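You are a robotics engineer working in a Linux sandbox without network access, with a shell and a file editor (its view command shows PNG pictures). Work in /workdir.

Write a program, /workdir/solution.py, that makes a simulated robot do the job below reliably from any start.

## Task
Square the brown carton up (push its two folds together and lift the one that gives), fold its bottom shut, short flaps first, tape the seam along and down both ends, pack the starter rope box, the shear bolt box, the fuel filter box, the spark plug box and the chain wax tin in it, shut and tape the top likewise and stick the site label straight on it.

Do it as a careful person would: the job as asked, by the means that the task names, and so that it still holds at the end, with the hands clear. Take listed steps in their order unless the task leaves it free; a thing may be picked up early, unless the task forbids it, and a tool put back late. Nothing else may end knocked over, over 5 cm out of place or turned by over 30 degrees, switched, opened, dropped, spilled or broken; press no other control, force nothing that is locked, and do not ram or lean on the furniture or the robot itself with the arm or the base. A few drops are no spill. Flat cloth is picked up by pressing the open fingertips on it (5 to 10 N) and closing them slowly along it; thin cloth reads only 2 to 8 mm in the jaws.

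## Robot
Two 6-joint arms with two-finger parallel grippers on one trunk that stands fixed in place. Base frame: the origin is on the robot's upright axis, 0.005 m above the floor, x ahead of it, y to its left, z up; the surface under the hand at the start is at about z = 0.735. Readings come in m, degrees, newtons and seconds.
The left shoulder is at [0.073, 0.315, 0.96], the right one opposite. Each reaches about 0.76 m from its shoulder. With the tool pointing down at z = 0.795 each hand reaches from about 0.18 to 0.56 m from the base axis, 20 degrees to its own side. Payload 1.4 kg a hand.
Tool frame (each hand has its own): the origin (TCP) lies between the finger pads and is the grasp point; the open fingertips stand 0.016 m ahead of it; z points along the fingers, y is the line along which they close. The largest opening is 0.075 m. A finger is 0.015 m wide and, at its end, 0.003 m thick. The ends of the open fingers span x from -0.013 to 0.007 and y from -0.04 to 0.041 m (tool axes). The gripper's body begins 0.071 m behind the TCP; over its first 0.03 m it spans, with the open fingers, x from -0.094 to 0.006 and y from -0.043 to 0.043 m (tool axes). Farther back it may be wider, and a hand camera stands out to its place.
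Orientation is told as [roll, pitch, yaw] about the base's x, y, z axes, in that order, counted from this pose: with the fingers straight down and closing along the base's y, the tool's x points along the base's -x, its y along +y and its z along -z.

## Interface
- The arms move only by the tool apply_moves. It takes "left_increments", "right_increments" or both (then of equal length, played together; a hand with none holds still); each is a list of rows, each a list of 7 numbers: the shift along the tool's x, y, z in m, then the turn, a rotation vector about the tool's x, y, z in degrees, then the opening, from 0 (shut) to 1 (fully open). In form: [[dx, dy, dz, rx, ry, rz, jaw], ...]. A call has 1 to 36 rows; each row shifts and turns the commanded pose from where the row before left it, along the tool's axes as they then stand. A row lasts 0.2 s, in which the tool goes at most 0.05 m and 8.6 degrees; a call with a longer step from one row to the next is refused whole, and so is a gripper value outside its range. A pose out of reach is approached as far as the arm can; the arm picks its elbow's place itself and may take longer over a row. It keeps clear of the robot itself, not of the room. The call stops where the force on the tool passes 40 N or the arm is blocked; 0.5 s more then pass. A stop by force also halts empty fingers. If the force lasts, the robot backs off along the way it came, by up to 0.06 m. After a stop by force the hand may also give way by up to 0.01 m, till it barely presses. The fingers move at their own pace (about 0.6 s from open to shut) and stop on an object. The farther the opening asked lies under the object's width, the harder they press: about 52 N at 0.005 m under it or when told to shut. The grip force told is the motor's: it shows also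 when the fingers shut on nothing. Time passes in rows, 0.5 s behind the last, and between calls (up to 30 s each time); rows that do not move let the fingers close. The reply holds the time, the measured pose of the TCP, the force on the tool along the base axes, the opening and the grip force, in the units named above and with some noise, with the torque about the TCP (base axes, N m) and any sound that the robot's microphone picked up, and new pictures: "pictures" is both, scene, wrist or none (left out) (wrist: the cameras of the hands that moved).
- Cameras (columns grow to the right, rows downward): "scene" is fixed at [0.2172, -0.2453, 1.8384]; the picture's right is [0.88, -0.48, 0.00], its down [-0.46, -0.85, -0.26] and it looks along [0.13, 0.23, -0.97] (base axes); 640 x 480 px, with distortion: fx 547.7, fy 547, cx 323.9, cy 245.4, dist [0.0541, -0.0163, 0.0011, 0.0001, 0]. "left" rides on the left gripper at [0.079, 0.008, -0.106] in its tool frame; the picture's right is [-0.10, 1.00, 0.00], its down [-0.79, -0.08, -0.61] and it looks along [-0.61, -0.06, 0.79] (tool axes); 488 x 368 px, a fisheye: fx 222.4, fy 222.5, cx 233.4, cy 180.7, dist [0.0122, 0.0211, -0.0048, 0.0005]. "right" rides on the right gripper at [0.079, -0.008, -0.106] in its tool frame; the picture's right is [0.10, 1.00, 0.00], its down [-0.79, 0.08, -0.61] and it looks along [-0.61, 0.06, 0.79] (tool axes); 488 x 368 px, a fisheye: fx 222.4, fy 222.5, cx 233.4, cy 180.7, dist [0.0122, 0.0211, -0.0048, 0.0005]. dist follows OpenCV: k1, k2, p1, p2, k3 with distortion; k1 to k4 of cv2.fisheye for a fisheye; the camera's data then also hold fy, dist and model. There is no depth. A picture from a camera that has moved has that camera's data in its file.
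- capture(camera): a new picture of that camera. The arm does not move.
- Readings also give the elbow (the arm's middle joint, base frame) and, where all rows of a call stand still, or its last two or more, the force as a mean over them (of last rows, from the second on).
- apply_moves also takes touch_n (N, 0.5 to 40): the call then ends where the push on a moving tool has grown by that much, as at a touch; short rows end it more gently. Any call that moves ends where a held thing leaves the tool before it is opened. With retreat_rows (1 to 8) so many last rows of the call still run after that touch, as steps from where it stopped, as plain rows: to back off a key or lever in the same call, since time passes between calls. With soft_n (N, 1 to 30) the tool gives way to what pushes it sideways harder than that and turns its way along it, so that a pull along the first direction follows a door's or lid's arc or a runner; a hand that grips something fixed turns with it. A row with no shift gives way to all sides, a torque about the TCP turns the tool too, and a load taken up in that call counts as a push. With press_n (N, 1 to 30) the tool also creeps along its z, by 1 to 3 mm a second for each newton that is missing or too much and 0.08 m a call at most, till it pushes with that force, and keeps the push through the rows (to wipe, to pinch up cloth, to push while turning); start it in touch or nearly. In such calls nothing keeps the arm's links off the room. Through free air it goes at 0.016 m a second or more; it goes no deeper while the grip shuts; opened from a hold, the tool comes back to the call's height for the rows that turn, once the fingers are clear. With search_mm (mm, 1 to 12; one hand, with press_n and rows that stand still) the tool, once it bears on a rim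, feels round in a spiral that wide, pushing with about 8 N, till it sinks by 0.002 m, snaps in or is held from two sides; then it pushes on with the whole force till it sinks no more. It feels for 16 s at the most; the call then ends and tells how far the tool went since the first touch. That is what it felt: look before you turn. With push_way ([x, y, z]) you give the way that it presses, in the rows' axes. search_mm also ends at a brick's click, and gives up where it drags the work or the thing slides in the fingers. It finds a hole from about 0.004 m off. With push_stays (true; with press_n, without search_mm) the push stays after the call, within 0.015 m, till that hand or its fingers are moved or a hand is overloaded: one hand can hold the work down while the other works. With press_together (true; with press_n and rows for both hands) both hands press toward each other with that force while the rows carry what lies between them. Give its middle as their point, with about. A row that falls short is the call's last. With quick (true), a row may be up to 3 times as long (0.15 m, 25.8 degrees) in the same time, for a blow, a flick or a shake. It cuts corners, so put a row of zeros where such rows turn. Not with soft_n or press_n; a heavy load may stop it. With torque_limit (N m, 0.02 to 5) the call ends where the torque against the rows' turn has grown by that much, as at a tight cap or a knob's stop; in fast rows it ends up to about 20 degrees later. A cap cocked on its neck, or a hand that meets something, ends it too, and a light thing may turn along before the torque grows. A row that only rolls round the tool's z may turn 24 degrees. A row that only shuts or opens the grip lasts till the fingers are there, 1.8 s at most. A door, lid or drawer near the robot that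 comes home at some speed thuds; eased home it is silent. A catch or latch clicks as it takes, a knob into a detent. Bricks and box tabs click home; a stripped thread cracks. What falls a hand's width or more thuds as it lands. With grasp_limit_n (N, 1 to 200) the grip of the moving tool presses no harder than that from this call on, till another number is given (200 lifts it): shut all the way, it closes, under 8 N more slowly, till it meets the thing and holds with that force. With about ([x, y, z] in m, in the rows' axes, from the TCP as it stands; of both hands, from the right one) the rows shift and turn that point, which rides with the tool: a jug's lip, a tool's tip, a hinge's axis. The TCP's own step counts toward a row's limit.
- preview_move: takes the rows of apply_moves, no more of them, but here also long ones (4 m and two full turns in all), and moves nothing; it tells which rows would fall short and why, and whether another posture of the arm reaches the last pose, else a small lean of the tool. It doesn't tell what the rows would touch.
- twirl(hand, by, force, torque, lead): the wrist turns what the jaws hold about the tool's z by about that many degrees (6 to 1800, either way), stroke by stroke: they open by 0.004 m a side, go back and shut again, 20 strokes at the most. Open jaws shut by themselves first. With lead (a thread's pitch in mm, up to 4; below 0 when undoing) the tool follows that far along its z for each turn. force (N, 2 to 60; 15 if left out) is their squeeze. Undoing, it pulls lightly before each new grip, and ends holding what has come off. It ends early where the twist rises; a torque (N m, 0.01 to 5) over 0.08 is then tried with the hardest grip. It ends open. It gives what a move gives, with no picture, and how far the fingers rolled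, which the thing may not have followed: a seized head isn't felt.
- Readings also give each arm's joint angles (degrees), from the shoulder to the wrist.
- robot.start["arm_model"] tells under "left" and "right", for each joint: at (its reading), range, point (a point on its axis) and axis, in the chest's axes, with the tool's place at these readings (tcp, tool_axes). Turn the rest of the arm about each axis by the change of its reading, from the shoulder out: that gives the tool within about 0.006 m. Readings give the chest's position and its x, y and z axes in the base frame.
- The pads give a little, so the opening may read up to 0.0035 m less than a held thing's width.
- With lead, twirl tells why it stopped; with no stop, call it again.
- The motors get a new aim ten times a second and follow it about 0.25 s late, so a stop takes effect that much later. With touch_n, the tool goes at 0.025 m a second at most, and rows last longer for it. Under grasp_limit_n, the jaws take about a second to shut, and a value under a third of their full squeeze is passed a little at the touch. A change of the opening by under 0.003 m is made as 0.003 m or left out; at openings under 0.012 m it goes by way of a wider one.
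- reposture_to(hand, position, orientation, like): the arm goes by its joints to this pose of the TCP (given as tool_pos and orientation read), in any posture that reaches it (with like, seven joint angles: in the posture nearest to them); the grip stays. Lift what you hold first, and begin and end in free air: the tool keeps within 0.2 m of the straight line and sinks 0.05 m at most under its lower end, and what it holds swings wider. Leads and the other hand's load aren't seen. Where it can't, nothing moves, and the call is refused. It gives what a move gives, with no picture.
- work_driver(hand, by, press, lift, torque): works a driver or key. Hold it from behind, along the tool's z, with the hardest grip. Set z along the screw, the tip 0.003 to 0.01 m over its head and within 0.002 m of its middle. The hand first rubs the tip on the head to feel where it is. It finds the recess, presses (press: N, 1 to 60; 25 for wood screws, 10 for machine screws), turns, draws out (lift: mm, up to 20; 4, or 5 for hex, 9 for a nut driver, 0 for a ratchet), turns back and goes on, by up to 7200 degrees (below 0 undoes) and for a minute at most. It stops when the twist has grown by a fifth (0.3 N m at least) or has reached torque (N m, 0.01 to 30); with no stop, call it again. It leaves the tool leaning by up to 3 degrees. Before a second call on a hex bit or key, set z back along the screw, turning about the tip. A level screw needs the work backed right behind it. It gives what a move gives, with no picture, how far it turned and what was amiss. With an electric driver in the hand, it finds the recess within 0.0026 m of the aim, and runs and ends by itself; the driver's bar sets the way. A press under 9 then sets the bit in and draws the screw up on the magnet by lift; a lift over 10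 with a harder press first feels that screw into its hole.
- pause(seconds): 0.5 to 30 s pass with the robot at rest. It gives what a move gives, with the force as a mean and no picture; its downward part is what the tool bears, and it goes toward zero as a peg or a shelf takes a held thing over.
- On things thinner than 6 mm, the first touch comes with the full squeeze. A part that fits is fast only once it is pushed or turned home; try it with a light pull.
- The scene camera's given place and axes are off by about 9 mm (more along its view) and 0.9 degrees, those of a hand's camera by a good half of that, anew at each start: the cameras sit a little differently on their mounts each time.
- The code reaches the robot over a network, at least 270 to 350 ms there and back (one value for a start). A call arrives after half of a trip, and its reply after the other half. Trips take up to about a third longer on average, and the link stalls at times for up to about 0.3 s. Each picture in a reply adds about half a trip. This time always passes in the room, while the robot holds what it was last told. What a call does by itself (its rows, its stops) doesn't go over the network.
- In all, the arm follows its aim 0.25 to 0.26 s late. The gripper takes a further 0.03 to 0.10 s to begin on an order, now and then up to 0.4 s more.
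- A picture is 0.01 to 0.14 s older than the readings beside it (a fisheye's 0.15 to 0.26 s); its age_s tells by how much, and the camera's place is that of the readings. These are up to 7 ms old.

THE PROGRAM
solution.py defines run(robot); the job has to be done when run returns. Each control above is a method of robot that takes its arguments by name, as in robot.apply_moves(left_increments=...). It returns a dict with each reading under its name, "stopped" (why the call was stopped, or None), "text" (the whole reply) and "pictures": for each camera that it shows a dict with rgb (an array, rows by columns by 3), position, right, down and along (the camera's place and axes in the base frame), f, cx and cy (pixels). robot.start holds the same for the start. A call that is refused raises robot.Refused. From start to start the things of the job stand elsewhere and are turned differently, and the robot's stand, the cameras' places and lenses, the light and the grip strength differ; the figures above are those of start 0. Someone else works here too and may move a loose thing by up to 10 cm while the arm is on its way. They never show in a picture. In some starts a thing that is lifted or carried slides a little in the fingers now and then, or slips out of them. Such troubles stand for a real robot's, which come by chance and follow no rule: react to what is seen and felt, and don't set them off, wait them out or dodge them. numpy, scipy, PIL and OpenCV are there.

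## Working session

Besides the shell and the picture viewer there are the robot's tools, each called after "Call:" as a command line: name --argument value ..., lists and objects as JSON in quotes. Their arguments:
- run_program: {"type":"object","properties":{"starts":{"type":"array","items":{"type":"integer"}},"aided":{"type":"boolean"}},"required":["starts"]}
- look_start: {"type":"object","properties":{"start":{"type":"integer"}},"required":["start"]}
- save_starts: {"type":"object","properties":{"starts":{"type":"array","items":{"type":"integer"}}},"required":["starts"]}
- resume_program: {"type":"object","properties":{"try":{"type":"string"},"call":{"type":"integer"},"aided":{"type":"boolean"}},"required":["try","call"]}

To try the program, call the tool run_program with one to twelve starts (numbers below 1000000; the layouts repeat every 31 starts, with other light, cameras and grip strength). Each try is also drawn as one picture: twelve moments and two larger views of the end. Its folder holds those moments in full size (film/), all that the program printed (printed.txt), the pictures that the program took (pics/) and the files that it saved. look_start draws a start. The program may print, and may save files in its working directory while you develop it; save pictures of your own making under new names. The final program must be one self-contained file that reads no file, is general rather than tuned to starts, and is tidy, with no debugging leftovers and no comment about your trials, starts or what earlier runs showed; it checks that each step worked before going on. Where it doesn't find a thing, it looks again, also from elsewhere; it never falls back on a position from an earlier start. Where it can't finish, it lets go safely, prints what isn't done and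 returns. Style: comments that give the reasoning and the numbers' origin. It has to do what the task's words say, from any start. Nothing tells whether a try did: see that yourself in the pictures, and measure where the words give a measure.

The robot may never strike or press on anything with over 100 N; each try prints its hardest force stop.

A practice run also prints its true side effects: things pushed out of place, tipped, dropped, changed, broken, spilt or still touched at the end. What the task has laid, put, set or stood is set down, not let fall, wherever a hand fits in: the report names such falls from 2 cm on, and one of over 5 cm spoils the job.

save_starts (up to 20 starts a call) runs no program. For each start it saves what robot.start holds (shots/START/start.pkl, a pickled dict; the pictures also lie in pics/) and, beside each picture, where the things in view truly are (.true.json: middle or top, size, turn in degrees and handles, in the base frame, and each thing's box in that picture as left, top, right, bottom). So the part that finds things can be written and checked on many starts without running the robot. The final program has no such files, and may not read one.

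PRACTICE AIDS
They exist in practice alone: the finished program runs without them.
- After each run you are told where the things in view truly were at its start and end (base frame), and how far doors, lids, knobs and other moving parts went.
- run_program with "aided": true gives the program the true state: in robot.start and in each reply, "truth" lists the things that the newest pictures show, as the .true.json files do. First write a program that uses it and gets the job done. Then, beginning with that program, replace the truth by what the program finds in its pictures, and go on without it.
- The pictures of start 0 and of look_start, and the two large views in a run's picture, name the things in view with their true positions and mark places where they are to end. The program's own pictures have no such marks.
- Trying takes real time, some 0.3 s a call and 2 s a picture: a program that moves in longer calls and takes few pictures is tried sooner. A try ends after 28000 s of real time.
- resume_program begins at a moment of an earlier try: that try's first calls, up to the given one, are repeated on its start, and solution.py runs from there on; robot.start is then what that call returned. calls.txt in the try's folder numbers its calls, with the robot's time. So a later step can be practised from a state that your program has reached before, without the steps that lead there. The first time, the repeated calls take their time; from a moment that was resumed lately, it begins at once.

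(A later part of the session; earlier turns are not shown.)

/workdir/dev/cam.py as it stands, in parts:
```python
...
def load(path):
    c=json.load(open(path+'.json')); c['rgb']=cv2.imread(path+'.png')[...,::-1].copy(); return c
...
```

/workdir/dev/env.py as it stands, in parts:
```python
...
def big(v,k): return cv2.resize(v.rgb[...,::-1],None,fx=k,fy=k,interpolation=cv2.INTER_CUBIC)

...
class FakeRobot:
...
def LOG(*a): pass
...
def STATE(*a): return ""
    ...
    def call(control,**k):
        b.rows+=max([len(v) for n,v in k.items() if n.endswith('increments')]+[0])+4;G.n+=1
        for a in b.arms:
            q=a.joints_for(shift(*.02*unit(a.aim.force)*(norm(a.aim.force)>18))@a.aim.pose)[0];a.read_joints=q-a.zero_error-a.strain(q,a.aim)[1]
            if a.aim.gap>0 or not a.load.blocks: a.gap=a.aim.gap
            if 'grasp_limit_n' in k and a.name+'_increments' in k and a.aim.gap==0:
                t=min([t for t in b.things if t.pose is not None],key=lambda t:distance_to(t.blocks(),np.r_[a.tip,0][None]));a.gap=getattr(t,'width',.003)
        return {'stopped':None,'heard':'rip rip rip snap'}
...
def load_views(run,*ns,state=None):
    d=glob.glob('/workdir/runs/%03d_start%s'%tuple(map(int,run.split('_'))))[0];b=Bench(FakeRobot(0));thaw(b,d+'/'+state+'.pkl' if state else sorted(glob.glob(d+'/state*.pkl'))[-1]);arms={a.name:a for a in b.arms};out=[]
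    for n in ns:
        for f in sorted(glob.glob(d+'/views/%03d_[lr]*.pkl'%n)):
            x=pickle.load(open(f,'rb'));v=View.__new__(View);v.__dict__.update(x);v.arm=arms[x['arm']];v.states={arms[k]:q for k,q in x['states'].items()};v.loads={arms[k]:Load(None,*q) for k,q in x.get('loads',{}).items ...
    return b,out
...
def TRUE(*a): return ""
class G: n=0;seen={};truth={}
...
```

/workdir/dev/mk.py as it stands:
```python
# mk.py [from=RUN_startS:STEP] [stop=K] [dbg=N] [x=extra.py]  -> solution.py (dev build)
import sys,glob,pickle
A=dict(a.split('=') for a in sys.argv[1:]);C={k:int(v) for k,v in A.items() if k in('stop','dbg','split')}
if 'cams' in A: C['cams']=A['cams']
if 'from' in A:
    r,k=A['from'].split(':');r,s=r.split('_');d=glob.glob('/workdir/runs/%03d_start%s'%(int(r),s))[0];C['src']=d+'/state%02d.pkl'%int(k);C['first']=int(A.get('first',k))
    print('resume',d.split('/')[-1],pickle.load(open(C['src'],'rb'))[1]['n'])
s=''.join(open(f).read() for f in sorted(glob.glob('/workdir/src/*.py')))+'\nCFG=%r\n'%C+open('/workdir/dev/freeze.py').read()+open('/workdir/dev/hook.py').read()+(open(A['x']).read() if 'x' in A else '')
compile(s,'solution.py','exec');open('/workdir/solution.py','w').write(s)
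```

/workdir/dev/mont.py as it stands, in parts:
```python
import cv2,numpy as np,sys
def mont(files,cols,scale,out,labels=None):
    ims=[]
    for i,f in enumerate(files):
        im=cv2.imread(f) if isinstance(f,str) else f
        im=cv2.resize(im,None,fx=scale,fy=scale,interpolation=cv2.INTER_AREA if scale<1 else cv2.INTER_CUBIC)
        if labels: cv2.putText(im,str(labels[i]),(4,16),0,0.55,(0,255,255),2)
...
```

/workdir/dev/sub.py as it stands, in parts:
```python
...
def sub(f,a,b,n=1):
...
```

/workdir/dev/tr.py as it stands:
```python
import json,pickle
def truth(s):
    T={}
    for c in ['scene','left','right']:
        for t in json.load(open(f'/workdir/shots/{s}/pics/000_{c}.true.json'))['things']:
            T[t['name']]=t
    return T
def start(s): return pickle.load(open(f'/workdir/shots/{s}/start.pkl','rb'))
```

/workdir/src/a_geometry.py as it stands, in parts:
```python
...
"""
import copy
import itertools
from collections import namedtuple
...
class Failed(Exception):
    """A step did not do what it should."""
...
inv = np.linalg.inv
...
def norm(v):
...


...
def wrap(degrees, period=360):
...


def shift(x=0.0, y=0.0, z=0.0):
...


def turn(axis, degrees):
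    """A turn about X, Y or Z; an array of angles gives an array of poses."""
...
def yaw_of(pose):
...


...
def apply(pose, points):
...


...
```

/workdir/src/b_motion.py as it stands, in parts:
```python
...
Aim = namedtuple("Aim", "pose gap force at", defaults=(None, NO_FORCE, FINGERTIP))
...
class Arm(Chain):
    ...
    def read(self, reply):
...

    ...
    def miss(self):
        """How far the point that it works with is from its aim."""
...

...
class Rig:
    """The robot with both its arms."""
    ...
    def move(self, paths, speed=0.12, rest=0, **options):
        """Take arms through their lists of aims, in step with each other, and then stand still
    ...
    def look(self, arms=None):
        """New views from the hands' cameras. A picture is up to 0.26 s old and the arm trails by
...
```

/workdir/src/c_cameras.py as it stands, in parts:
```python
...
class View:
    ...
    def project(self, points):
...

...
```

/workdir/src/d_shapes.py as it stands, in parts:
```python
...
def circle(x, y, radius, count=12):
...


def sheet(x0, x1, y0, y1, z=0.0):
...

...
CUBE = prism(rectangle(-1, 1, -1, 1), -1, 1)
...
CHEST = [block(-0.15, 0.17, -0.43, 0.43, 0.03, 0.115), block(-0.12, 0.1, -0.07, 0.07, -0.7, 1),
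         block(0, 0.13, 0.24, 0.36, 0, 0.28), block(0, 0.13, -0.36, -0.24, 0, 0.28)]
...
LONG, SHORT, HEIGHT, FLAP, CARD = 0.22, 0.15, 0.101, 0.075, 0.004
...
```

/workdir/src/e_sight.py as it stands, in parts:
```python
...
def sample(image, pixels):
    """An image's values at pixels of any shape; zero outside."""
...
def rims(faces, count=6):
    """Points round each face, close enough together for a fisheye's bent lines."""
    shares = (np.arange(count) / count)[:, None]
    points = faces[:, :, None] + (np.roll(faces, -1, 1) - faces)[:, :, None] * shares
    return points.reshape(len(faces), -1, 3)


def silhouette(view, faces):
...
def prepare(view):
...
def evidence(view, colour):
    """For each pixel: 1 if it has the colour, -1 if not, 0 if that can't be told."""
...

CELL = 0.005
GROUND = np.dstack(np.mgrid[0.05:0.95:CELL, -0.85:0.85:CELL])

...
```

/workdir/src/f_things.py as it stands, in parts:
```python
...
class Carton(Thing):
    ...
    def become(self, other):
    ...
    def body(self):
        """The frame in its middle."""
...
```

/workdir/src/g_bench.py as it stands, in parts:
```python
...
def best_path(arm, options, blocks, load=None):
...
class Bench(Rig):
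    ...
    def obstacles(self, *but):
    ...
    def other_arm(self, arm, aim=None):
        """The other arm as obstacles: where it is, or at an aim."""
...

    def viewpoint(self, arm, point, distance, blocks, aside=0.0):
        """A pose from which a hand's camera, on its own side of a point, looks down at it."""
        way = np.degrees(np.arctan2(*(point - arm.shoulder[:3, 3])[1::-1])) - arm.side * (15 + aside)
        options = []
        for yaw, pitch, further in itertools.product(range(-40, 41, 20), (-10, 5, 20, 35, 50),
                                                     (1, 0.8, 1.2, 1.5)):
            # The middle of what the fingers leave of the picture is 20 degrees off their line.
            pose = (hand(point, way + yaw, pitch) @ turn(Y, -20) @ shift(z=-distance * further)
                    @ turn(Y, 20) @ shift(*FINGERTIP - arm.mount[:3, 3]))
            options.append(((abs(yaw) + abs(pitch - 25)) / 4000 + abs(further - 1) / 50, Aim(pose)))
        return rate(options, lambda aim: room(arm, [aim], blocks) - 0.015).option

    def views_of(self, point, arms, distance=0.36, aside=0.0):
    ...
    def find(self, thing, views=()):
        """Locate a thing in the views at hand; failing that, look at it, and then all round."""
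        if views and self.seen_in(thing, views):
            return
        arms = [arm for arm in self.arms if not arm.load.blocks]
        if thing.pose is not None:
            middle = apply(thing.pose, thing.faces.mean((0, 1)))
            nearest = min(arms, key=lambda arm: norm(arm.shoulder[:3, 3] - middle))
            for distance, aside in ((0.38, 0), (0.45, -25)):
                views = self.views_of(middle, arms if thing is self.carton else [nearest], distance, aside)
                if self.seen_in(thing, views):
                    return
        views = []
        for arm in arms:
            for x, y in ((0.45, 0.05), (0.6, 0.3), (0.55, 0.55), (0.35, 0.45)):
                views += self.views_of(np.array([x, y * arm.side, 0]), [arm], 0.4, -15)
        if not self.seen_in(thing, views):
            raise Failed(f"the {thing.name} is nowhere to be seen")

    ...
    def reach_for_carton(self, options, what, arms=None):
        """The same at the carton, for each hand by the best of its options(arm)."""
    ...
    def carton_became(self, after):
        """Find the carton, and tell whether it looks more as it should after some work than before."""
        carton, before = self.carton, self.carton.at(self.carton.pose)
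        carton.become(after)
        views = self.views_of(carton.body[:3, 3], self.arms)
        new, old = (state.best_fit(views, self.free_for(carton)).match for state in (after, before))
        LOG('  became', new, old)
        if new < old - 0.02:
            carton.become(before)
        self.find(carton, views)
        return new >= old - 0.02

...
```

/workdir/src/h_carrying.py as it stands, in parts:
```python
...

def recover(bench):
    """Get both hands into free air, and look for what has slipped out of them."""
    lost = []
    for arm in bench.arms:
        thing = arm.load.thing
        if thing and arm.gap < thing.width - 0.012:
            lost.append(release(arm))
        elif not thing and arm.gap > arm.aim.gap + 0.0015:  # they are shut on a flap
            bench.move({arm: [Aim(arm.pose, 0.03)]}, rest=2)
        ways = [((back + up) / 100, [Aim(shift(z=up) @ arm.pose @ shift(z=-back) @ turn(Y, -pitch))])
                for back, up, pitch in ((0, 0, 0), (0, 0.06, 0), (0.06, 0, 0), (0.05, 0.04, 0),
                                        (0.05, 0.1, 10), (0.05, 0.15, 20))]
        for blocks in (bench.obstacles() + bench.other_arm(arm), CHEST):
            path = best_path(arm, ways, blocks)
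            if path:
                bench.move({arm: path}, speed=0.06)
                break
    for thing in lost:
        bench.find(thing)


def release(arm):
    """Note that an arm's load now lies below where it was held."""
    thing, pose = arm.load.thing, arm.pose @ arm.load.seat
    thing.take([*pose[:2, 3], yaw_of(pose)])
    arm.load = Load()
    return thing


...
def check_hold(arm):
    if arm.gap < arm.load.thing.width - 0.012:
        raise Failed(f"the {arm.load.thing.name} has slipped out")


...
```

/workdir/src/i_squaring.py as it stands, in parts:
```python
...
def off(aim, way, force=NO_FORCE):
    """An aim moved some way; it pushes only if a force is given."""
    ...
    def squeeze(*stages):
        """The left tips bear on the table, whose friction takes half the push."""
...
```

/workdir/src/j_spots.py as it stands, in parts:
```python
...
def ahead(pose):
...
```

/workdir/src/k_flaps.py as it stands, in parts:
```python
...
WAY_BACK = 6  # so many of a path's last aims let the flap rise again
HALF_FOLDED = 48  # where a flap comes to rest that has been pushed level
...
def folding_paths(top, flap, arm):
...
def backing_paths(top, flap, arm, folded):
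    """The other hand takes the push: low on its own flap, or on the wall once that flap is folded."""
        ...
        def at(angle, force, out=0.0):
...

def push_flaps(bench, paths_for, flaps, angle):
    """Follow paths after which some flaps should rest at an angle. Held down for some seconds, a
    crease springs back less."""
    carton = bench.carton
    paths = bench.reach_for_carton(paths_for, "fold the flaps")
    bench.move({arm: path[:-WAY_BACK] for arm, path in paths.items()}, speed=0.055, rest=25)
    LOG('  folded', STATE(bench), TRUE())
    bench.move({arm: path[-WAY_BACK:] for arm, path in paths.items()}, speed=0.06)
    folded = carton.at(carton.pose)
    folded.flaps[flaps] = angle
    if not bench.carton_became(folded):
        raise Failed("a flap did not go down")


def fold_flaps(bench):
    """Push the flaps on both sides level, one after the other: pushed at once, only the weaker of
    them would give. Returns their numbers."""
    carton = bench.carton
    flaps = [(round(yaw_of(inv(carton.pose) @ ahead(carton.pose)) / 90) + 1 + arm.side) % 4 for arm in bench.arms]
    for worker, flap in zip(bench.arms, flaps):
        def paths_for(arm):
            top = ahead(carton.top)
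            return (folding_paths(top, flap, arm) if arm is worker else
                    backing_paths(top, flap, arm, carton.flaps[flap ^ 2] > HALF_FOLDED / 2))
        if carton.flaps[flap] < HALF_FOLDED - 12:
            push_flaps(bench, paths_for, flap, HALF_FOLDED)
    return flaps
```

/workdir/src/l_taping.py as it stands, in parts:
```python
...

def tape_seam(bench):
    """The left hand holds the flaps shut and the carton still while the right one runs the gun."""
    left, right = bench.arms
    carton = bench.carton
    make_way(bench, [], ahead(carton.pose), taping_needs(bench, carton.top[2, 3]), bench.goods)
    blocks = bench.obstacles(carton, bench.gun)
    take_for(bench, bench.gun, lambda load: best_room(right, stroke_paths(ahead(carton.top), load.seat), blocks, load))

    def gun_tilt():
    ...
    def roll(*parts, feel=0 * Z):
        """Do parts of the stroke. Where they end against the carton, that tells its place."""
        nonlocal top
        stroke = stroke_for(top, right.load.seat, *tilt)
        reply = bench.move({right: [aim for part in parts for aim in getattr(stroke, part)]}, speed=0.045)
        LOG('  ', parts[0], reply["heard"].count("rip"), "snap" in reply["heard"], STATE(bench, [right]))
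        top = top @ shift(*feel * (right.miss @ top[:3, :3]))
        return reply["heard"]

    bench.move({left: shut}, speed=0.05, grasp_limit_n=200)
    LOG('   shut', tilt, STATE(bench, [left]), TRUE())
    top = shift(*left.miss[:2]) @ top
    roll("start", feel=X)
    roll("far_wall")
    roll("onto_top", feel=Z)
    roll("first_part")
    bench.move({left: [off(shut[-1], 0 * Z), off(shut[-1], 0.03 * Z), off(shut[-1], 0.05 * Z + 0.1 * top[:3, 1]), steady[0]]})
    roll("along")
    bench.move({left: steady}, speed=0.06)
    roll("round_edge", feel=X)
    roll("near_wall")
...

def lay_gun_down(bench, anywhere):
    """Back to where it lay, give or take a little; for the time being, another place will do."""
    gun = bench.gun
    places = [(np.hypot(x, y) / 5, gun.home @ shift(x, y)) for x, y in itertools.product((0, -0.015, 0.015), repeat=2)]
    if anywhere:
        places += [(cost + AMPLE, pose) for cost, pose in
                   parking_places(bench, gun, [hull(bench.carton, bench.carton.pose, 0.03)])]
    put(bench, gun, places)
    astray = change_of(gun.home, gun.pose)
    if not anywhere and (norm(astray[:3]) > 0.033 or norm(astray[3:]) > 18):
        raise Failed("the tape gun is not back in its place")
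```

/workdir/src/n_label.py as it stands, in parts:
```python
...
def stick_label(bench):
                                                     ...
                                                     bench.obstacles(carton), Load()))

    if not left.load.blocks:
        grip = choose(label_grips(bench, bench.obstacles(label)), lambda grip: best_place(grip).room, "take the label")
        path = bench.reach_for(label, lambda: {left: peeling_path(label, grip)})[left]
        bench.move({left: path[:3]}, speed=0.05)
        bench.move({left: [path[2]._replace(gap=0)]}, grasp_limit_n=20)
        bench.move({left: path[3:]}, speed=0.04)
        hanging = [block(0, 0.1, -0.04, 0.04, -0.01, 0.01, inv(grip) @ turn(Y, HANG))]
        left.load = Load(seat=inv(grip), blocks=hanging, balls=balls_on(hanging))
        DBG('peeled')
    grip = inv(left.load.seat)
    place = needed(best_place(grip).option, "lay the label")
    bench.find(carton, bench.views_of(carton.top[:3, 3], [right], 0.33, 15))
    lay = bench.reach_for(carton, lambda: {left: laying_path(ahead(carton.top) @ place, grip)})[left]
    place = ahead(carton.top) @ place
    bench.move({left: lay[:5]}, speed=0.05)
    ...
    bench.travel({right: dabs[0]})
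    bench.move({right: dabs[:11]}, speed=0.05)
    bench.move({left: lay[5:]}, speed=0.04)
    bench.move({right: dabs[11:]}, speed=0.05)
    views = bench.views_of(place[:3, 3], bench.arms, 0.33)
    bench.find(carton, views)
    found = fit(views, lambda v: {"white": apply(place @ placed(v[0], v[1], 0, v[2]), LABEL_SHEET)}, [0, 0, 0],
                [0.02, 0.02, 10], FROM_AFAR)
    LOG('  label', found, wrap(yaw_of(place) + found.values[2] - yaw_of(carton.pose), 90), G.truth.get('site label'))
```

```bash
cd /workdir; cp -r src /tmp/src_bak13; cat dev/sub.py; cat dev/env.py; cat dev/dry.py; cat dev/vw.py
```

```text
import glob
def sub(f,a,b,n=1):
    f=f if '/' in f or '.' in f else glob.glob('/workdir/src/%s_*.py'%f)[0]
    s=open(f).read(); assert a in s,(f,a); assert n!=1 or s.count(a)==1,('many',f,a); open(f,'w').write(s.replace(a,b))
# exec'd by offline scripts: loads src + helpers
import sys,glob,pickle,time,os,json
sys.path.insert(0,'/workdir/dev')
for _f in sorted(glob.glob('/workdir/src/*.py')): exec(compile(open(_f).read(),_f,'exec'))
from tr import truth,start
from mont import mont
np.set_printoptions(precision=3,suppress=True,linewidth=200)
def load_survey(s,cal=True):
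    d=glob.glob('/workdir/runs/042_start%d'%s)[0];st,A=pickle.load(open(d+'/survey.pkl','rb'));arms={}
    for n,a in A.items():
        arms[n]=Arm(n,start(s));arms[n].__dict__.update({k:x for k,x in a.items() if k!='shoulder'})
    views=[]
    for x in st:
        v=View.__new__(View);v.__dict__.update(x);v.arm=arms[x['arm']];v.states={arms[n]:q for n,q in x['states'].items()};v.loads={};views.append(v)
    arms=list(arms.values())
    if cal:
        for a,(z,m,sh,cl) in zip(arms,pickle.load(open(d+'/cal.pkl','rb'))): a.zero_error=z;a.mount=m;a.shoulder=shift(*sh-.74*Z);a.cloud=cl-.74*Z
    for v in views: v.place()
    for a in arms: a.grey=balance([v for v in views if v.arm is a])
    return views,arms,d
def drawpoly(im,v,P,col,k=1,closed=True):
    P=np.asarray(P,float);Q=np.vstack([np.linspace(a,b,8) for a,b in zip(P,np.roll(P,-1,0))]);uv=v.pixels(apply(inv(v.pose),Q))
    cv2.polylines(im,[np.int32(((uv+.5)*k-.5)*16)],True,col,1,cv2.LINE_AA,4)
def big(v,k): return cv2.resize(v.rgb[...,::-1],None,fx=k,fy=k,interpolation=cv2.INTER_CUBIC)

def outline(im,v,faces,col=(255,0,255)):
    cv2.drawContours(im,cv2.findContours(silhouette(v,faces),cv2.RETR_LIST,cv2.CHAIN_APPROX_NONE)[0],-1,col,1)
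class FakeRobot:
    class Refused(Exception): pass
    def __init__(s,n): s.start=start(n)
def replay_survey(s):
    views,arms,d=load_survey(s,False);b=Bench(FakeRobot(s));b.left,b.right=b.arms=arms;it=iter(views)
    for v in views:v.maps={}
    b.swing=lambda *a,**k:None;b.look=lambda *a:[next(it),next(it)]
    b.survey();del b.swing,b.look;return b,views
def fake_bench(s):
    f='/workdir/dev/benches/%d.pkl'%s
    if os.path.exists(f):
        b=Bench(FakeRobot(s));thaw(b,f);return b
    b=Bench(FakeRobot(s));T=truth(s);z0=[t for t in T.values() if 'box' in t['name']][0]['foot_top_z'][0]
    for a in b.arms: a.shoulder=Chain(a.side,z0).shoulder;a.aim=Aim(a.links(SURVEY[-1])[-1],0);a.gap=0
    I=T['brown carton inside'];b.carton.pose=placed(*I['top'][:2],0,I['yaw'])@shift(.075,.045)
    for t in b.things[2:]:
        n=[k for k in T if k.endswith(t.name)]
        if n: t.pose=placed(*T[n[0]]['centre'][:2],t.height,T[n[0]]['yaw']+90*(t is b.label))
    return b
exec(open('/workdir/dev/freeze.py').read())
def LOG(*a): pass
def DBG(*a): pass
def STATE(*a): return ""
CFG={}
def dry(b,verbose=False):
    "make a bench run without a robot: moves succeed at once, things are where expected"
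    global gauge,fit
    b.rows=0
    for t in b.loose:
        if t.arm is None: t.arm=b.right if t is b.gun or t.round else b.left
    def call(control,**k):
        b.rows+=max([len(v) for n,v in k.items() if n.endswith('increments')]+[0])+4;G.n+=1
        for a in b.arms:
            q=a.joints_for(shift(*.02*unit(a.aim.force)*(norm(a.aim.force)>18))@a.aim.pose)[0];a.read_joints=q-a.zero_error-a.strain(q,a.aim)[1]
            if a.aim.gap>0 or not a.load.blocks: a.gap=a.aim.gap
            if 'grasp_limit_n' in k and a.name+'_increments' in k and a.aim.gap==0:
                t=min([t for t in b.things if t.pose is not None],key=lambda t:distance_to(t.blocks(),np.r_[a.tip,0][None]));a.gap=getattr(t,'width',.003)
        return {'stopped':None,'heard':'rip rip rip snap'}
    b.call=call;b.look=lambda *a:[None]
    Thing.refit=lambda *a,**k:True;Thing.best_fit=lambda *a:Fit(0,1,1,1);gauge=lambda *a:None;fit=lambda *a:Fit(np.zeros(3),1,999,0)
    return b
def load_views(run,*ns,state=None):
    d=glob.glob('/workdir/runs/%03d_start%s'%tuple(map(int,run.split('_'))))[0];b=Bench(FakeRobot(0));thaw(b,d+'/'+state+'.pkl' if state else sorted(glob.glob(d+'/state*.pkl'))[-1]);arms={a.name:a for a in b.arms};out=[]
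    for n in ns:
        for f in sorted(glob.glob(d+'/views/%03d_[lr]*.pkl'%n)):
            x=pickle.load(open(f,'rb'));v=View.__new__(View);v.__dict__.update(x);v.arm=arms[x['arm']];v.states={arms[k]:q for k,q in x['states'].items()};v.loads={arms[k]:Load(None,*q) for k,q in x.get('loads',{}).items()};v.place();out.append(v)
    return b,out
def topview(b,extra=(),k=330):
    im=np.full((int(.95*k),int(1.6*k),3),40,np.uint8)
    def px(P): P=np.asarray(P);return np.int32(np.c_[(.85-P[:,1])*k,(.95-P[:,0])*k])
    def hull(bl): return cv2.convexHull(px(apply(bl[0],np.array(list(itertools.product((-1,1),repeat=3)))*bl[1])))
    if b.table is not None: cv2.fillPoly(im,[px(apply(b.table,TABLE_TOP[0]))],(110,110,110))
    C=dict(white=(230,230,230),card=(100,150,190),gun=(60,60,220),blue=(255,80,0),red=(0,0,255),green=(0,200,0),yellow=(0,230,230),orange=(0,130,255))
    for t in b.things:
        for bl in t.blocks(): cv2.fillPoly(im,[hull(bl)],C[t.colour])
    for bl in list(extra)+CHEST: cv2.polylines(im,[hull(bl)],True,(255,0,255),1)
    return im
def state(run,k):
    d=glob.glob('/workdir/runs/%03d_start%s'%tuple(map(int,run.split('_'))))[0];b=Bench(FakeRobot(0));thaw(b,d+('/state%02d.pkl'%k if k!='f' else '/fail.pkl'));return b
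def watch(b):
    "dry bench that prints the least distance between the arms in two-handed moves"
    m=b.move
    def mv(paths,speed=.12,**k):
        if speed<.2 and max(map(len,paths.values()))>1:
            P={a:paths.get(a,[a.aim]) for a in b.arms};n=max(map(len,P.values()));d=[]
            for i in range(n):
                l,r=(P[a][min(i,len(P[a])-1)] for a in b.arms);A,B=(arm_balls(a.links(a.joints_for(x.pose)[0]),x.gap or 0,a.load) for a,x in zip(b.arms,(l,r)))
                d.append((norm(A[:,None,:3]-B[:,:3])-A[:,3:]-B[:,3]).min())
            if min(d)<.005: print('   arms apart',np.round(np.array(d)*1e3).astype(int))
        return m(paths,speed,**k)
    b.move=mv;return b
def TRUE(*a): return ""
class G: n=0;seen={};truth={}
def INSIDE(*a): return ""
def apart(b,l,r,ld=Load(),who=False):
    A,B=(arm_balls(a.links(a.joints_for(x.pose)[0]),x.gap or 0,L) for a,x,L in zip(b.arms,(l,r),(Load(),ld)));D=norm(A[:,None,:3]-B[:,:3])-A[:,3:]-B[:,3]
    i,j=np.unravel_index(D.argmin(),D.shape)
    return (int(D.min()*1e3),A[i,3],B[j,3]) if who else int(D.min()*1e3)
def scene_px(p,P):
    R=np.array([p['right'],p['down'],p['along']]);q=(np.asarray(P,float)-p['position'])@R.T;u=q[...,:2]/q[...,2:];r=np.minimum((u**2).sum(-1,keepdims=True),1)
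    return u*(1+p['dist'][0]*r+p['dist'][1]*r*r)*[p['f'],p['fy']]+[p['cx'],p['cy']]
def scene_overlay(s,b):
    p=start(s)['pictures']['scene'];im=np.ascontiguousarray(p['rgb'][...,::-1]);z=(.96-b.left.shoulder[2,3])*Z
    for F in (apply(b.table,TABLE_TOP),apply(b.leaflet.pose,LEAFLET_SHEET)): cv2.polylines(im,[np.int32(scene_px(p,rims(F)[0]+z))],True,(255,0,255),2)
    return im
# dry.py BENCH|RUN_START:K [last]  : dry run of STEPS
exec(open('/workdir/dev/env.py').read())
import traceback
V=os.environ.get('V')
def LOG(*a):
    if V or a[0].strip() in('park','regrasp','slide'): print('     ',*a)
for src in sys.argv[1].split(','):
    k0=int(src.split(':')[1]) if ':' in src else 1
    b=watch(dry(state(src.split(':')[0],k0) if ':' in src else fake_bench(int(src))));out=[];print('#',src);G.n=0
    for k,(n,f,*a) in list(enumerate(STEPS))[k0:int(sys.argv[2]) if len(sys.argv)>2 else 99]:
        t=time.time();p=b.carton.pose
        try: f(b,*a)
        except Failed as e:
            print('FAIL',k,n,e,' <- '.join('%s:%d'%(x.name,x.lineno) for x in traceback.extract_tb(e.__traceback__)[:0:-1]));freeze(b,'/tmp/dryfail.pkl');cv2.imwrite('/workdir/v/a.png',topview(b));break
        out.append('%d:%.0fs'%(k,time.time()-t)+('' if np.allclose(p,b.carton.pose) else '(%.2f %.2f %d)'%(*b.carton.pose[:2,3],yaw_of(b.carton.pose))))
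        if V: print(out[-1])
    print(' '.join(out),'calls',G.n,'secs',b.rows//5,flush=True)
# vw.py RUN_start first last [cams=lrs] [size] [zoom]: pictures by call number (l,r wrist; s scene)
import sys;exec(open('/workdir/dev/env.py').read());import cam
a=sys.argv;ims=[];lab=[];cams=a[4] if len(a)>4 else 'lr';S=int(a[5]) if len(a)>5 else 380;zoom=float(a[6]) if len(a)>6 else 1
for run in a[1].split(','):
  d=glob.glob('/workdir/runs/%03d_start%s'%tuple(map(int,run.split('_'))))[0];fs=sorted(glob.glob(d+'/views/*.pkl'));last=int(fs[-1].split('/')[-1][:3])
  ns=[int(x) for x in a[2].split(',')] if ',' in a[2] else range(int(a[2])%(last+1),int(a[3])%(last+1)+1)
  b=Bench(FakeRobot(0));thaw(b,sorted(glob.glob(d+'/state*.pkl'))[-1]);P=np.r_[(b.carton.pose[:2,3] if b.carton.pose is not None else [.42,0]),.82]
  for f in fs:
    n,c=os.path.basename(f)[:-4].split('_')
    if int(n) not in ns or c[0] not in cams: continue
    x=pickle.load(open(f,'rb'));im=np.ascontiguousarray(x['rgb'][...,::-1])
    if c=='scene':
        R=np.array([x['right'],x['down'],x['along']]);pr=lambda P:(lambda p:p[:2]/p[2]*x['f']+[x['cx'],x['cy']])(R@(P-x['position']));w=.33/zoom
        im=cv2.warpAffine(im,cv2.getAffineTransform(np.float32([pr(P),pr(P-w*Y),pr(P+w*X)]),np.float32([[S/2,S*.375],[S,S*.375],[S/2,-S*.125]])),(S,int(S*.75)),flags=cv2.INTER_CUBIC)
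    else:
        im=cv2.getRectSubPix(im,(int(488/zoom),int(368/zoom)),(243.5-20*(zoom>1),183.5-20*(zoom>1)));im=cv2.resize(im[::-1,::-1],(S,int(S*.75)),interpolation=cv2.INTER_AREA if S*zoom<488 else cv2.INTER_CUBIC)
    ims.append(im);lab.append(n+c[0])
mont(ims,min(len(ims),max(1,1560//S)//len(cams)*len(cams)),1,'/workdir/v/a.png',lab)
```

```bash
cd /workdir; ls runs | tail -40 | tr '\n' ' '; cat dev/top.py; cat > /tmp/t.py <<'E'
exec(open('/workdir/dev/env.py').read())
import re
for run in ('82_20',):
    d=glob.glob('/workdir/runs/%03d_start%s'%tuple(map(int,run.split('_'))))[0]
    print(''.join(l[:150]+'\n' for l in open(d+'/log.txt') if l.startswith('==') or 'cut' in l))
    print(sorted(os.listdir(d+'/views')))
E
python3 /tmp/t.py
```

```text
079_start20 080_start20 081_start20 082_start2 082_start20 082_start29 083_start2 084_start29 085_start0 085_start1 085_start2 085_start29 085_start5 085_start8 086_start0 087_start0 088_start0 089_start0 090_start20 091_start20 092_start2 093_start2 094_start0 094_start10 094_start29 094_start8 095_start10 096_start10 097_start10 098_start10 099_start0 099_start29 099_start3 099_start8 100_start29 101_start29 102_start29 103_start29 104_start29 105_start29 # top.py RUN_START state n1,n2 [x y yaw z]: views rectified onto the carton's top plane
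import sys;exec(open('/workdir/dev/env.py').read())
a=sys.argv;b,V=load_views(a[1],*map(int,a[3].split(',')),state=a[2]);top=ahead(b.carton.top) if len(a)<5 else placed(float(a[4]),float(a[5]),float(a[7]),float(a[6]))
g=np.dstack(np.meshgrid(np.arange(-.14,.14,.0006),np.arange(.09,-.09,-.0006)));P=apply(top,np.dstack([g,np.full(g.shape[:2],CARD)]));ims=[]
for v in V:
    im=np.ascontiguousarray(sample(v.rgb,v.project(P))[...,::-1])
    for x in np.arange(-.114,.115,.019): cv2.line(im,(int((x+.14)/.0006),70),(int((x+.14)/.0006),90),(255,0,0),1)
    ims.append(im)
mont(ims,min(3,len(ims)),1,'/workdir/v/a.png',['%d%s'%(v.n,v.arm.name[0]) for v in V])
== 0 look round #0 t=0 cpu=0

== 1 square the carton up #18 t=49 cpu=8

== 2 stand it on end #51 t=152 cpu=20

== 3 fold the bottom's short flaps #57 t=176 cpu=23

== 4 fold the bottom's long flaps #63 t=202 cpu=24

== 5 tape the bottom #76 t=249 cpu=27

   cut 0 True |r e[-2 -1  0] 1d F[ 0  2 -6] g21

== 6 lay the tape gun down #98 t=322 cpu=29

== 7 turn the carton over #102 t=335 cpu=30

== 8 pack the starter rope box #114 t=387 cpu=35

== 9 pack the shear bolt box #145 t=490 cpu=47

== 10 pack the fuel filter box #156 t=524 cpu=51

== 11 pack the spark plug box #167 t=558 cpu=53

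== 12 pack the chain wax tin #179 t=604 cpu=59

== 13 fold the top's short flaps #191 t=654 cpu=74

== 14 fold the top's long flaps #197 t=679 cpu=75

== 15 tape the top #215 t=737 cpu=79


['002_left.pkl', '002_right.pkl', '004_left.pkl', '004_right.pkl', '006_left.pkl', '006_right.pkl', '008_left.pkl', '008_right.pkl', '010_left.pkl', '010_right.pkl', '012_left.pkl', '012_right.pkl', '014_left.pkl', '014_right.pkl', '016_left.pkl', '016_right.pkl', '018_left.pkl', '018_right.pkl', '020_left.pkl', '027_left.pkl', '029_left.pkl', '029_right.pkl', '031_left.pkl', '031_right.pkl', '033_left.pkl', '033_right.pkl', '043_left.pkl', '043_right.pkl', '047_left.pkl', '047_right.pkl', '051_left.pkl', '051_right.pkl', '053_left.pkl', '053_right.pkl', '057_left.pkl', '057_right.pkl', '059_left.pkl', '059_right.pkl', '063_left.pkl', '063_right.pkl', '066_right.pkl', '070_left.pkl', '070_right.pkl', '072_left.pkl', '072_right.pkl', '076_left.pkl', '076_right.pkl', '078_right.pkl', '084_left.pkl', '084_right.pkl', '085_right.pkl', '098_left.pkl', '098_right.pkl', '102_right.pkl', '104_left.pkl', '104_right.pkl', '108_left.pkl', '108_right.pkl', '110_left.pkl', '110_right.pkl', '114_left.pkl', '114_right.pkl', '117_right.pkl', '121_left.pkl', '121_right.pkl', '123_left.pkl', '130_left.pkl', '135_left.pkl', '141_left.pkl', '142_left.pkl', '145_left.pkl', '145_right.pkl', '147_left.pkl', '152_left.pkl', '153_left.pkl', '156_left.pkl', '156_right.pkl', '158_left.pkl', '163_left.pkl', '164_left.pkl', '167_left.pkl', '167_right.pkl', '170_left.pkl', '175_left.pkl', '176_left.pkl', '179_left.pkl', '179_right.pkl', '181_right.pkl', '187_right.pkl', '188_right.pkl', '191_left.pkl', '191_right.pkl', '193_left.pkl', '193_right.pkl', '197_left.pkl', '197_right.pkl', '199_right.pkl', '203_left.pkl',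 '203_right.pkl', '205_right.pkl', '209_left.pkl', '209_right.pkl', '211_left.pkl', '211_right.pkl', '215_left.pkl', '215_right.pkl', '217_right.pkl', '223_left.pkl', '223_right.pkl', '224_right.pkl', '232_left.pkl', '232_right.pkl', '233_right.pkl', '240_left.pkl', '240_right.pkl', '241_right.pkl', '248_left.pkl', '248_right.pkl', '249_right.pkl', '254_left.pkl', '254_right.pkl']
```

```bash
cd /workdir; cat > /tmp/t.py <<'E'
exec(open('/workdir/dev/env.py').read())
b,V=load_views('82_20',98,104,state='state07');top=ahead(b.carton.top)
ims=[]
for v in V:
    prepare(v);im=big(v,1)
    xs=np.arange(-5.5,6)*.0187
    P=np.array([[[x,y,CARD] for x in xs]+[[-.114,y,z] for z in (-.008,-.027,-.044)] for y in (-.045,-.012,.012,.045)])
    px=v.project(apply(top,P));s=sample(cv2.blur(v.maps['hsv'][...,1],(3,3)),px);print(v.n,v.arm.name);print((s*100*sample(v.maps['unhidden'],px)).astype(int))
    for p in px.reshape(-1,2): cv2.circle(im,np.int32(p).tolist(),1,(255,0,0),-1)
    ims.append(im[::-1,::-1].copy())
mont(ims,2,1.3,'/workdir/v/a.png',['']*4)
E
python3 /tmp/t.py
```

```text
98 left
[[22 42 42 42 42 42 42 42 42  0  0 31 36 77 42]
 [32 63 63 63 61 63 62 58 57  0 55 48 38 43 43]
 [34 76 76 76 77 76 75 70 66 61 63 66 40 43 41]
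 [37 43 43 43 42 42 42 42 42 42 42 47 41 43 43]]
98 right
[[0 0 0 0 0 0 0 0 0 0 0 0 0 0 0]
 [0 0 0 0 0 0 0 0 0 0 0 0 0 0 0]
 [0 0 0 0 0 0 0 0 0 0 0 0 0 0 0]
 [0 0 0 0 0 0 0 0 0 0 0 0 0 0 0]]
104 left
[[10 42 43 42 41 41 41 41 41 40 39 40 49 37 52]
 [10  0  0 33 33 32 31 33 32 25 36 37 40 56 48]
 [15  0 18 17 18 18 20 21 17 40 32 19 40 52 46]
 [ 0  0  8  9 10 10 12 10 48 11 15 27 43 45 45]]
104 right
[[ 0  0 40 37 37 37 38 39 36 36 41 40 44 45 46]
 [22  0  0 46 46 46 45 46 46 46 46 45 44 62 66]
 [17  0  0 47 46 46 46 46 46 45 45 46 43 69 73]
 [22  0  0 45 46 46 46 45 45 46 45 46 43 57 59]]
```

View /workdir/v/a.png

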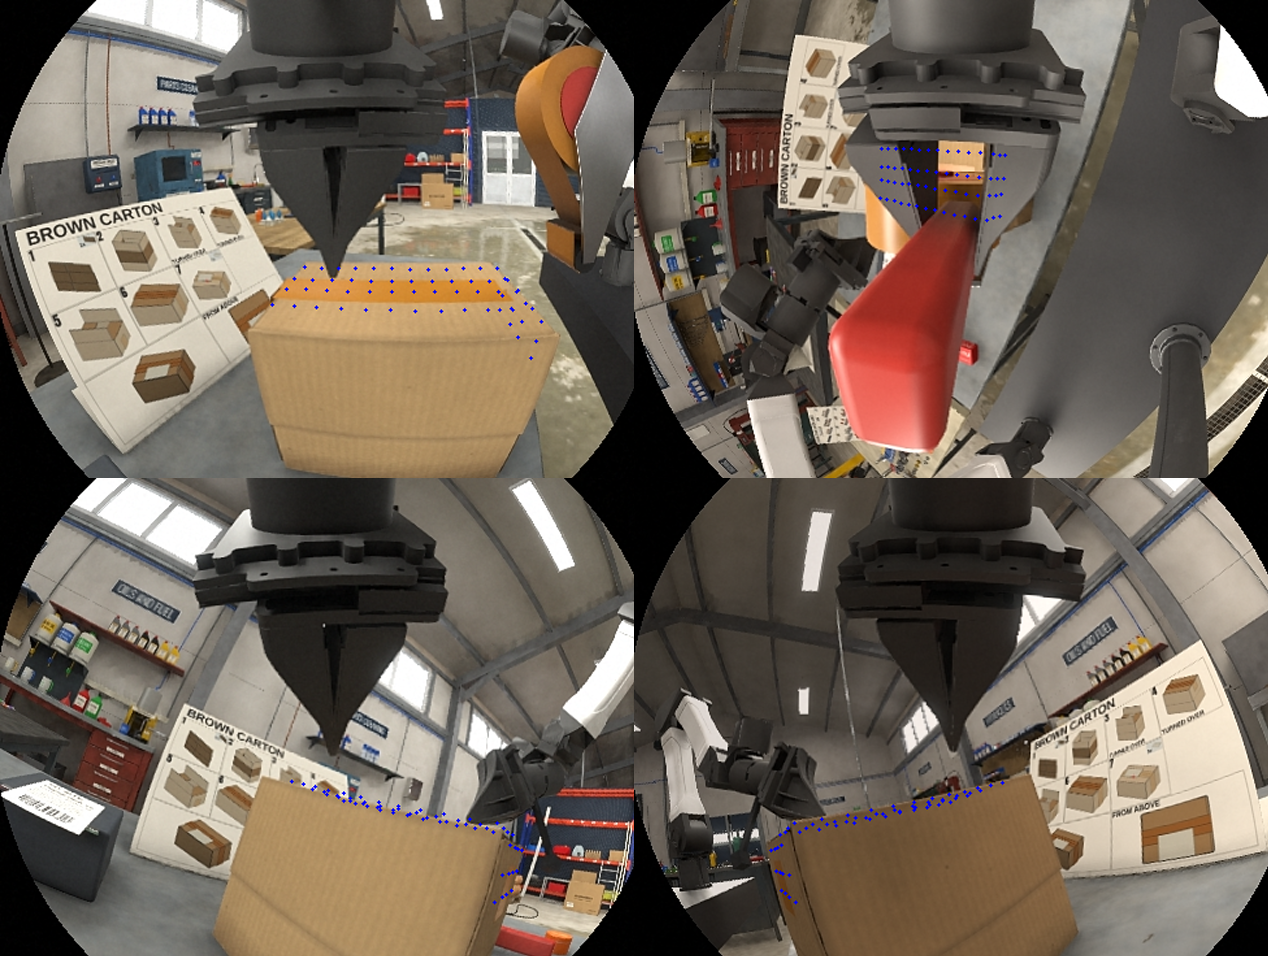

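```bash
cd /workdir; cat > /tmp/e.py <<'E'
exec(open('/workdir/dev/sub.py').read())
sub('a','import copy\n','import contextlib\nimport copy\n')
sub('e','''CELL = 0.005
''','''def coloured(views, colour, faces, but=CUBE[:0]):
    """Whether some faces show a colour, from -1 to 1, where some others would not cover them."""
    said = np.concatenate([evidence(view, colour)[silhouette(view, faces) > silhouette(view, but)]
                           for view in views])
    return said.sum() / (np.abs(said).sum() + 30)


CELL = 0.005
''')
sub('e','''    return points.reshape(len(faces), -1, 3)''','''    return points.reshape(len(faces), 4 * count, 3)''')
sub('g','''    def viewpoint(self,''','''    def withdraw(self):
        """Take hands that touch something back into free air."""
        for arm in self.arms:
            if not arm.load.blocks and arm.gap > arm.aim.gap + 0.0015:  # they are shut on a flap
                self.move({arm: [Aim(arm.pose, 0.03)]}, rest=2)
            ways = [((back + up) / 100, [Aim(shift(z=up) @ arm.pose @ shift(z=-back) @ turn(Y, -pitch))])
                    for back, up, pitch in ((0, 0, 0), (0, 0.06, 0), (0.06, 0, 0), (0.05, 0.04, 0),
                                            (0.05, 0.1, 10), (0.05, 0.15, 20))]
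            path = (best_path(arm, ways, self.obstacles() + self.other_arm(arm))
                    or best_path(arm, ways[1:], CHEST) or ways[0][1])
            with contextlib.suppress(Failed):  # then it stays as far as it has got
                self.move({arm: path}, speed=0.06)

    def free_arms(self):
        return [arm for arm in self.arms if not arm.load.blocks]

    def viewpoint(self,''')
sub('g','''        arms = [arm for arm in self.arms if not arm.load.blocks]
        if thing.pose is not None:''','''        self.withdraw()
        arms = self.free_arms()
        if thing.pose is not None:''')
sub('g','''        views = self.views_of(carton.body[:3, 3], self.arms)
''','''        views = self.views_of(carton.body[:3, 3], self.free_arms())
''')
s=open('/workdir/src/h_carrying.py').read()
a=s.index('def recover(');b=s.index('def release(')
s=s[:a]+'''def recover(bench):
    """Get both hands into free air, and look for what has slipped out of them."""
    lost = [release(arm) for arm in bench.arms if arm.load.thing and has_slipped(arm)]
    bench.withdraw()
    for thing in lost:
        bench.find(thing)


def has_slipped(arm):
    return arm.gap < arm.load.thing.width - 0.012


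'''+s[b:]
s=s.replace('''    if arm.gap < arm.load.thing.width - 0.012:
        raise''','''    if has_slipped(arm):
        raise''')
open('/workdir/src/h_carrying.py','w').write(s)
s=open('/workdir/src/k_flaps.py').read()
a=s.index('def push_flaps(')
s=s[:a]+'''def push_flaps(bench, paths_for, flaps, angle):
    """Follow paths after which some flaps should rest at an angle. Held down for some seconds, a
    crease springs back less. Returns views of the carton."""
    carton = bench.carton
    paths = bench.reach_for_carton(paths_for, "fold the flaps")
    bench.move({arm: path[:-WAY_BACK] for arm, path in paths.items()}, speed=0.055, rest=25)
    LOG('  folded', STATE(bench), TRUE())
    short_by = max(arm.miss[2] for arm in paths)
    bench.move({arm: path[-WAY_BACK:] for arm, path in paths.items()}, speed=0.06)
    if short_by > 0.025:
        raise Failed("a flap did not give")
    carton.flaps[flaps] = angle
    views = bench.views_of(carton.body[:3, 3], bench.arms)
    bench.find(carton, views)
    return views


def fold_flaps(bench):
    """Push the flaps on both sides level, one after the other: pushed at once, only the weaker of
    them would give. Returns their numbers."""
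    carton = bench.carton
    flaps = [(round(yaw_of(inv(carton.pose) @ ahead(carton.pose)) / 90) + 1 + arm.side) % 4 for arm in bench.arms]
    for worker, flap in zip(bench.arms, flaps):
        def paths_for(arm):
            top = ahead(carton.top)
            return (folding_paths(top, flap, arm) if arm is worker else
                    backing_paths(top, flap, arm, carton.flaps[flap ^ 2] > HALF_FOLDED / 2))
        if carton.flaps[flap] < HALF_FOLDED - 12:
            views = push_flaps(bench, paths_for, flap, HALF_FOLDED)
            unfolded = carton.at(carton.pose)
            unfolded.flaps[flap] = 0
            stands = coloured(views, "card", *(apply(carton.pose, each.faces) for each in (unfolded, carton)))
            LOG('  stands', stands)
            if stands > 0.3:
                carton.become(unfolded)
                raise Failed("a flap still stands")
    return flaps
'''
open('/workdir/src/k_flaps.py','w').write(s)
sub('l','''        top = top @ shift(*feel * (right.miss @ top[:3, :3]))
''','''        if norm(right.miss) > 0.022:
            raise Failed("the tape gun is held up")
        top = top @ shift(*feel * (right.miss @ top[:3, :3]))
''')
s=open('/workdir/src/l_taping.py').read()
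a=s.index('    roll("start", feel=X)');b=s.index('def lay_gun_down')
s=s[:a]+'''    # The tape rips as it comes off the roll, and snaps where it parts.
    first = roll("start", feel=X) + roll("far_wall")
    middle = roll("onto_top", feel=Z) + roll("first_part")
    carton.flaps[:4] = 90
    bench.move({left: [off(shut[-1], 0 * Z), off(shut[-1], 0.03 * Z), off(shut[-1], 0.05 * Z + 0.1 * top[:3, 1]), steady[0]]})
    middle += roll("along")
    bench.move({left: steady}, speed=0.06)
    last = roll("round_edge", feel=X) + roll("near_wall")
    end = roll("cut", "away")
    bench.move({left: steady[::-1]})
    views = bench.views_of(top[:3, 3], [left], 0.3, 15)
    bench.find(carton, views)
    if min(first.count("rip"), last.count("rip")) < 2 or "snap" in middle + last or "snap" not in end:
        raise Failed("the tape has not run from end to end in one piece")
    if not seam_is_covered(carton, views[0]):
        raise Failed("a part of the seam is bare")
    carton.taped = True


'''+s[b:]
s=s.replace('def tape_seam(','''def seam_is_covered(carton, view):
    """The tape's brown has a saturation of 0.6 or more where the card's has 0.42."""
    points = np.mgrid[-0.1:0.101:0.02, -0.048:0.049:0.012, CARD:1].squeeze().T
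    pixels = view.project(apply(carton.top, points))
    saturation = sample(cv2.blur(view.maps["hsv"][..., 1], (3, 3)), pixels)
    in_sight = sample(view.maps["unhidden"], pixels).all(0)
    LOG('  seam', (100 * (saturation[3:6].max(0) - np.median(saturation[[0, -1]]))).astype(int), in_sight.sum())
    return (saturation[3:6].max(0) > np.median(saturation[[0, -1]]) + 0.07)[in_sight].all()


def tape_seam(''')
open('/workdir/src/l_taping.py','w').write(s)
sub('n','''        hanging = [block''','''        if coloured(bench.look([left]), "white", apply(label.pose, sheet(0, 0.05, -0.03, 0.03))) > 0.5:
            raise Failed("the label is still on the feeder")
        hanging = [block''')
sub('n','''G.truth.get('site label'))
''','''G.truth.get('site label'))
    if found.match < 0.5 or abs(wrap(yaw_of(place) + found.values[2] - yaw_of(carton.pose), 90)) > 6:
        print("The label is not seen straight on the carton.")
''')
sub('dev/env.py',"global gauge,fit","global gauge,fit,coloured,seam_is_covered")
sub('dev/env.py',"gauge=lambda *a:None;","gauge=lambda *a:None;coloured=lambda *a:-1;seam_is_covered=lambda *a:True;")
sub('dev/env.py',"'heard':'rip rip rip snap'}","'heard':'rip rip'+' snap'*('cut' in sys._getframe(2).f_locals.get('parts',())+sys._getframe(3).f_locals.get('parts',()))}")
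E
python3 /tmp/e.py; python3 dev/dry.py 20; python3 dev/mk.py dbg=0
```

```text
# 20
        slide [-0.    -0.025 -0.   ]
        park fuel filter box
Once more, since the grasp missed the fuel filter box.
Once more, since the grasp missed the fuel filter box.
Once more, since the grasp missed the fuel filter box.
FAIL 1 square the carton up the grasp missed the fuel filter box take:61 <- put:131 <- persist:9 <- make_way:51 <- make_room:117 <- square_up:156
 calls 20 secs 36
```

```bash
cd /workdir; cat > /tmp/e.py <<'E'
exec(open('/workdir/dev/sub.py').read())
sub('dev/env.py',"    b.call=call;b.look","""    def move(paths,speed=.12,rest=0,**k):
        r=Rig.move(b,paths,speed,rest,**k);G.n-=1;b.rows-=4;call('',**k,**{a.name+'_increments':[] for a in paths});f=sys._getframe(1)
        return dict(r,heard='rip rip'+' snap'*('cut' in f.f_locals.get('parts',())+f.f_back.f_locals.get('parts',())))
    b.move=move;b.call=call;b.look""")
sub('dev/env.py',"'heard':'rip rip'+' snap'*('cut' in sys._getframe(2).f_locals.get('parts',())+sys._getframe(3).f_locals.get('parts',()))}","'heard':''}")
E
python3 /tmp/e.py; python3 dev/dry.py 20; python3 dev/mk.py dbg=0
```

```text
# 20
        slide [-0.    -0.025 -0.   ]
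        park fuel filter box
        slide [-0. -0. -0.]
1:10s(0.38 -0.11 -91) 2:2s(0.38 -0.10 -90) 3:3s 4:7s(0.46 -0.13 -179) 5:2s 6:2s 7:6s(0.42 -0.10 180) 8:5s(0.32 -0.03 -90) 9:3s 10:3s 11:6s 12:14s 13:3s 14:5s(0.40 -0.03 -155) 15:2s 16:2s 17:3s 18:0s calls 210 secs 828
```

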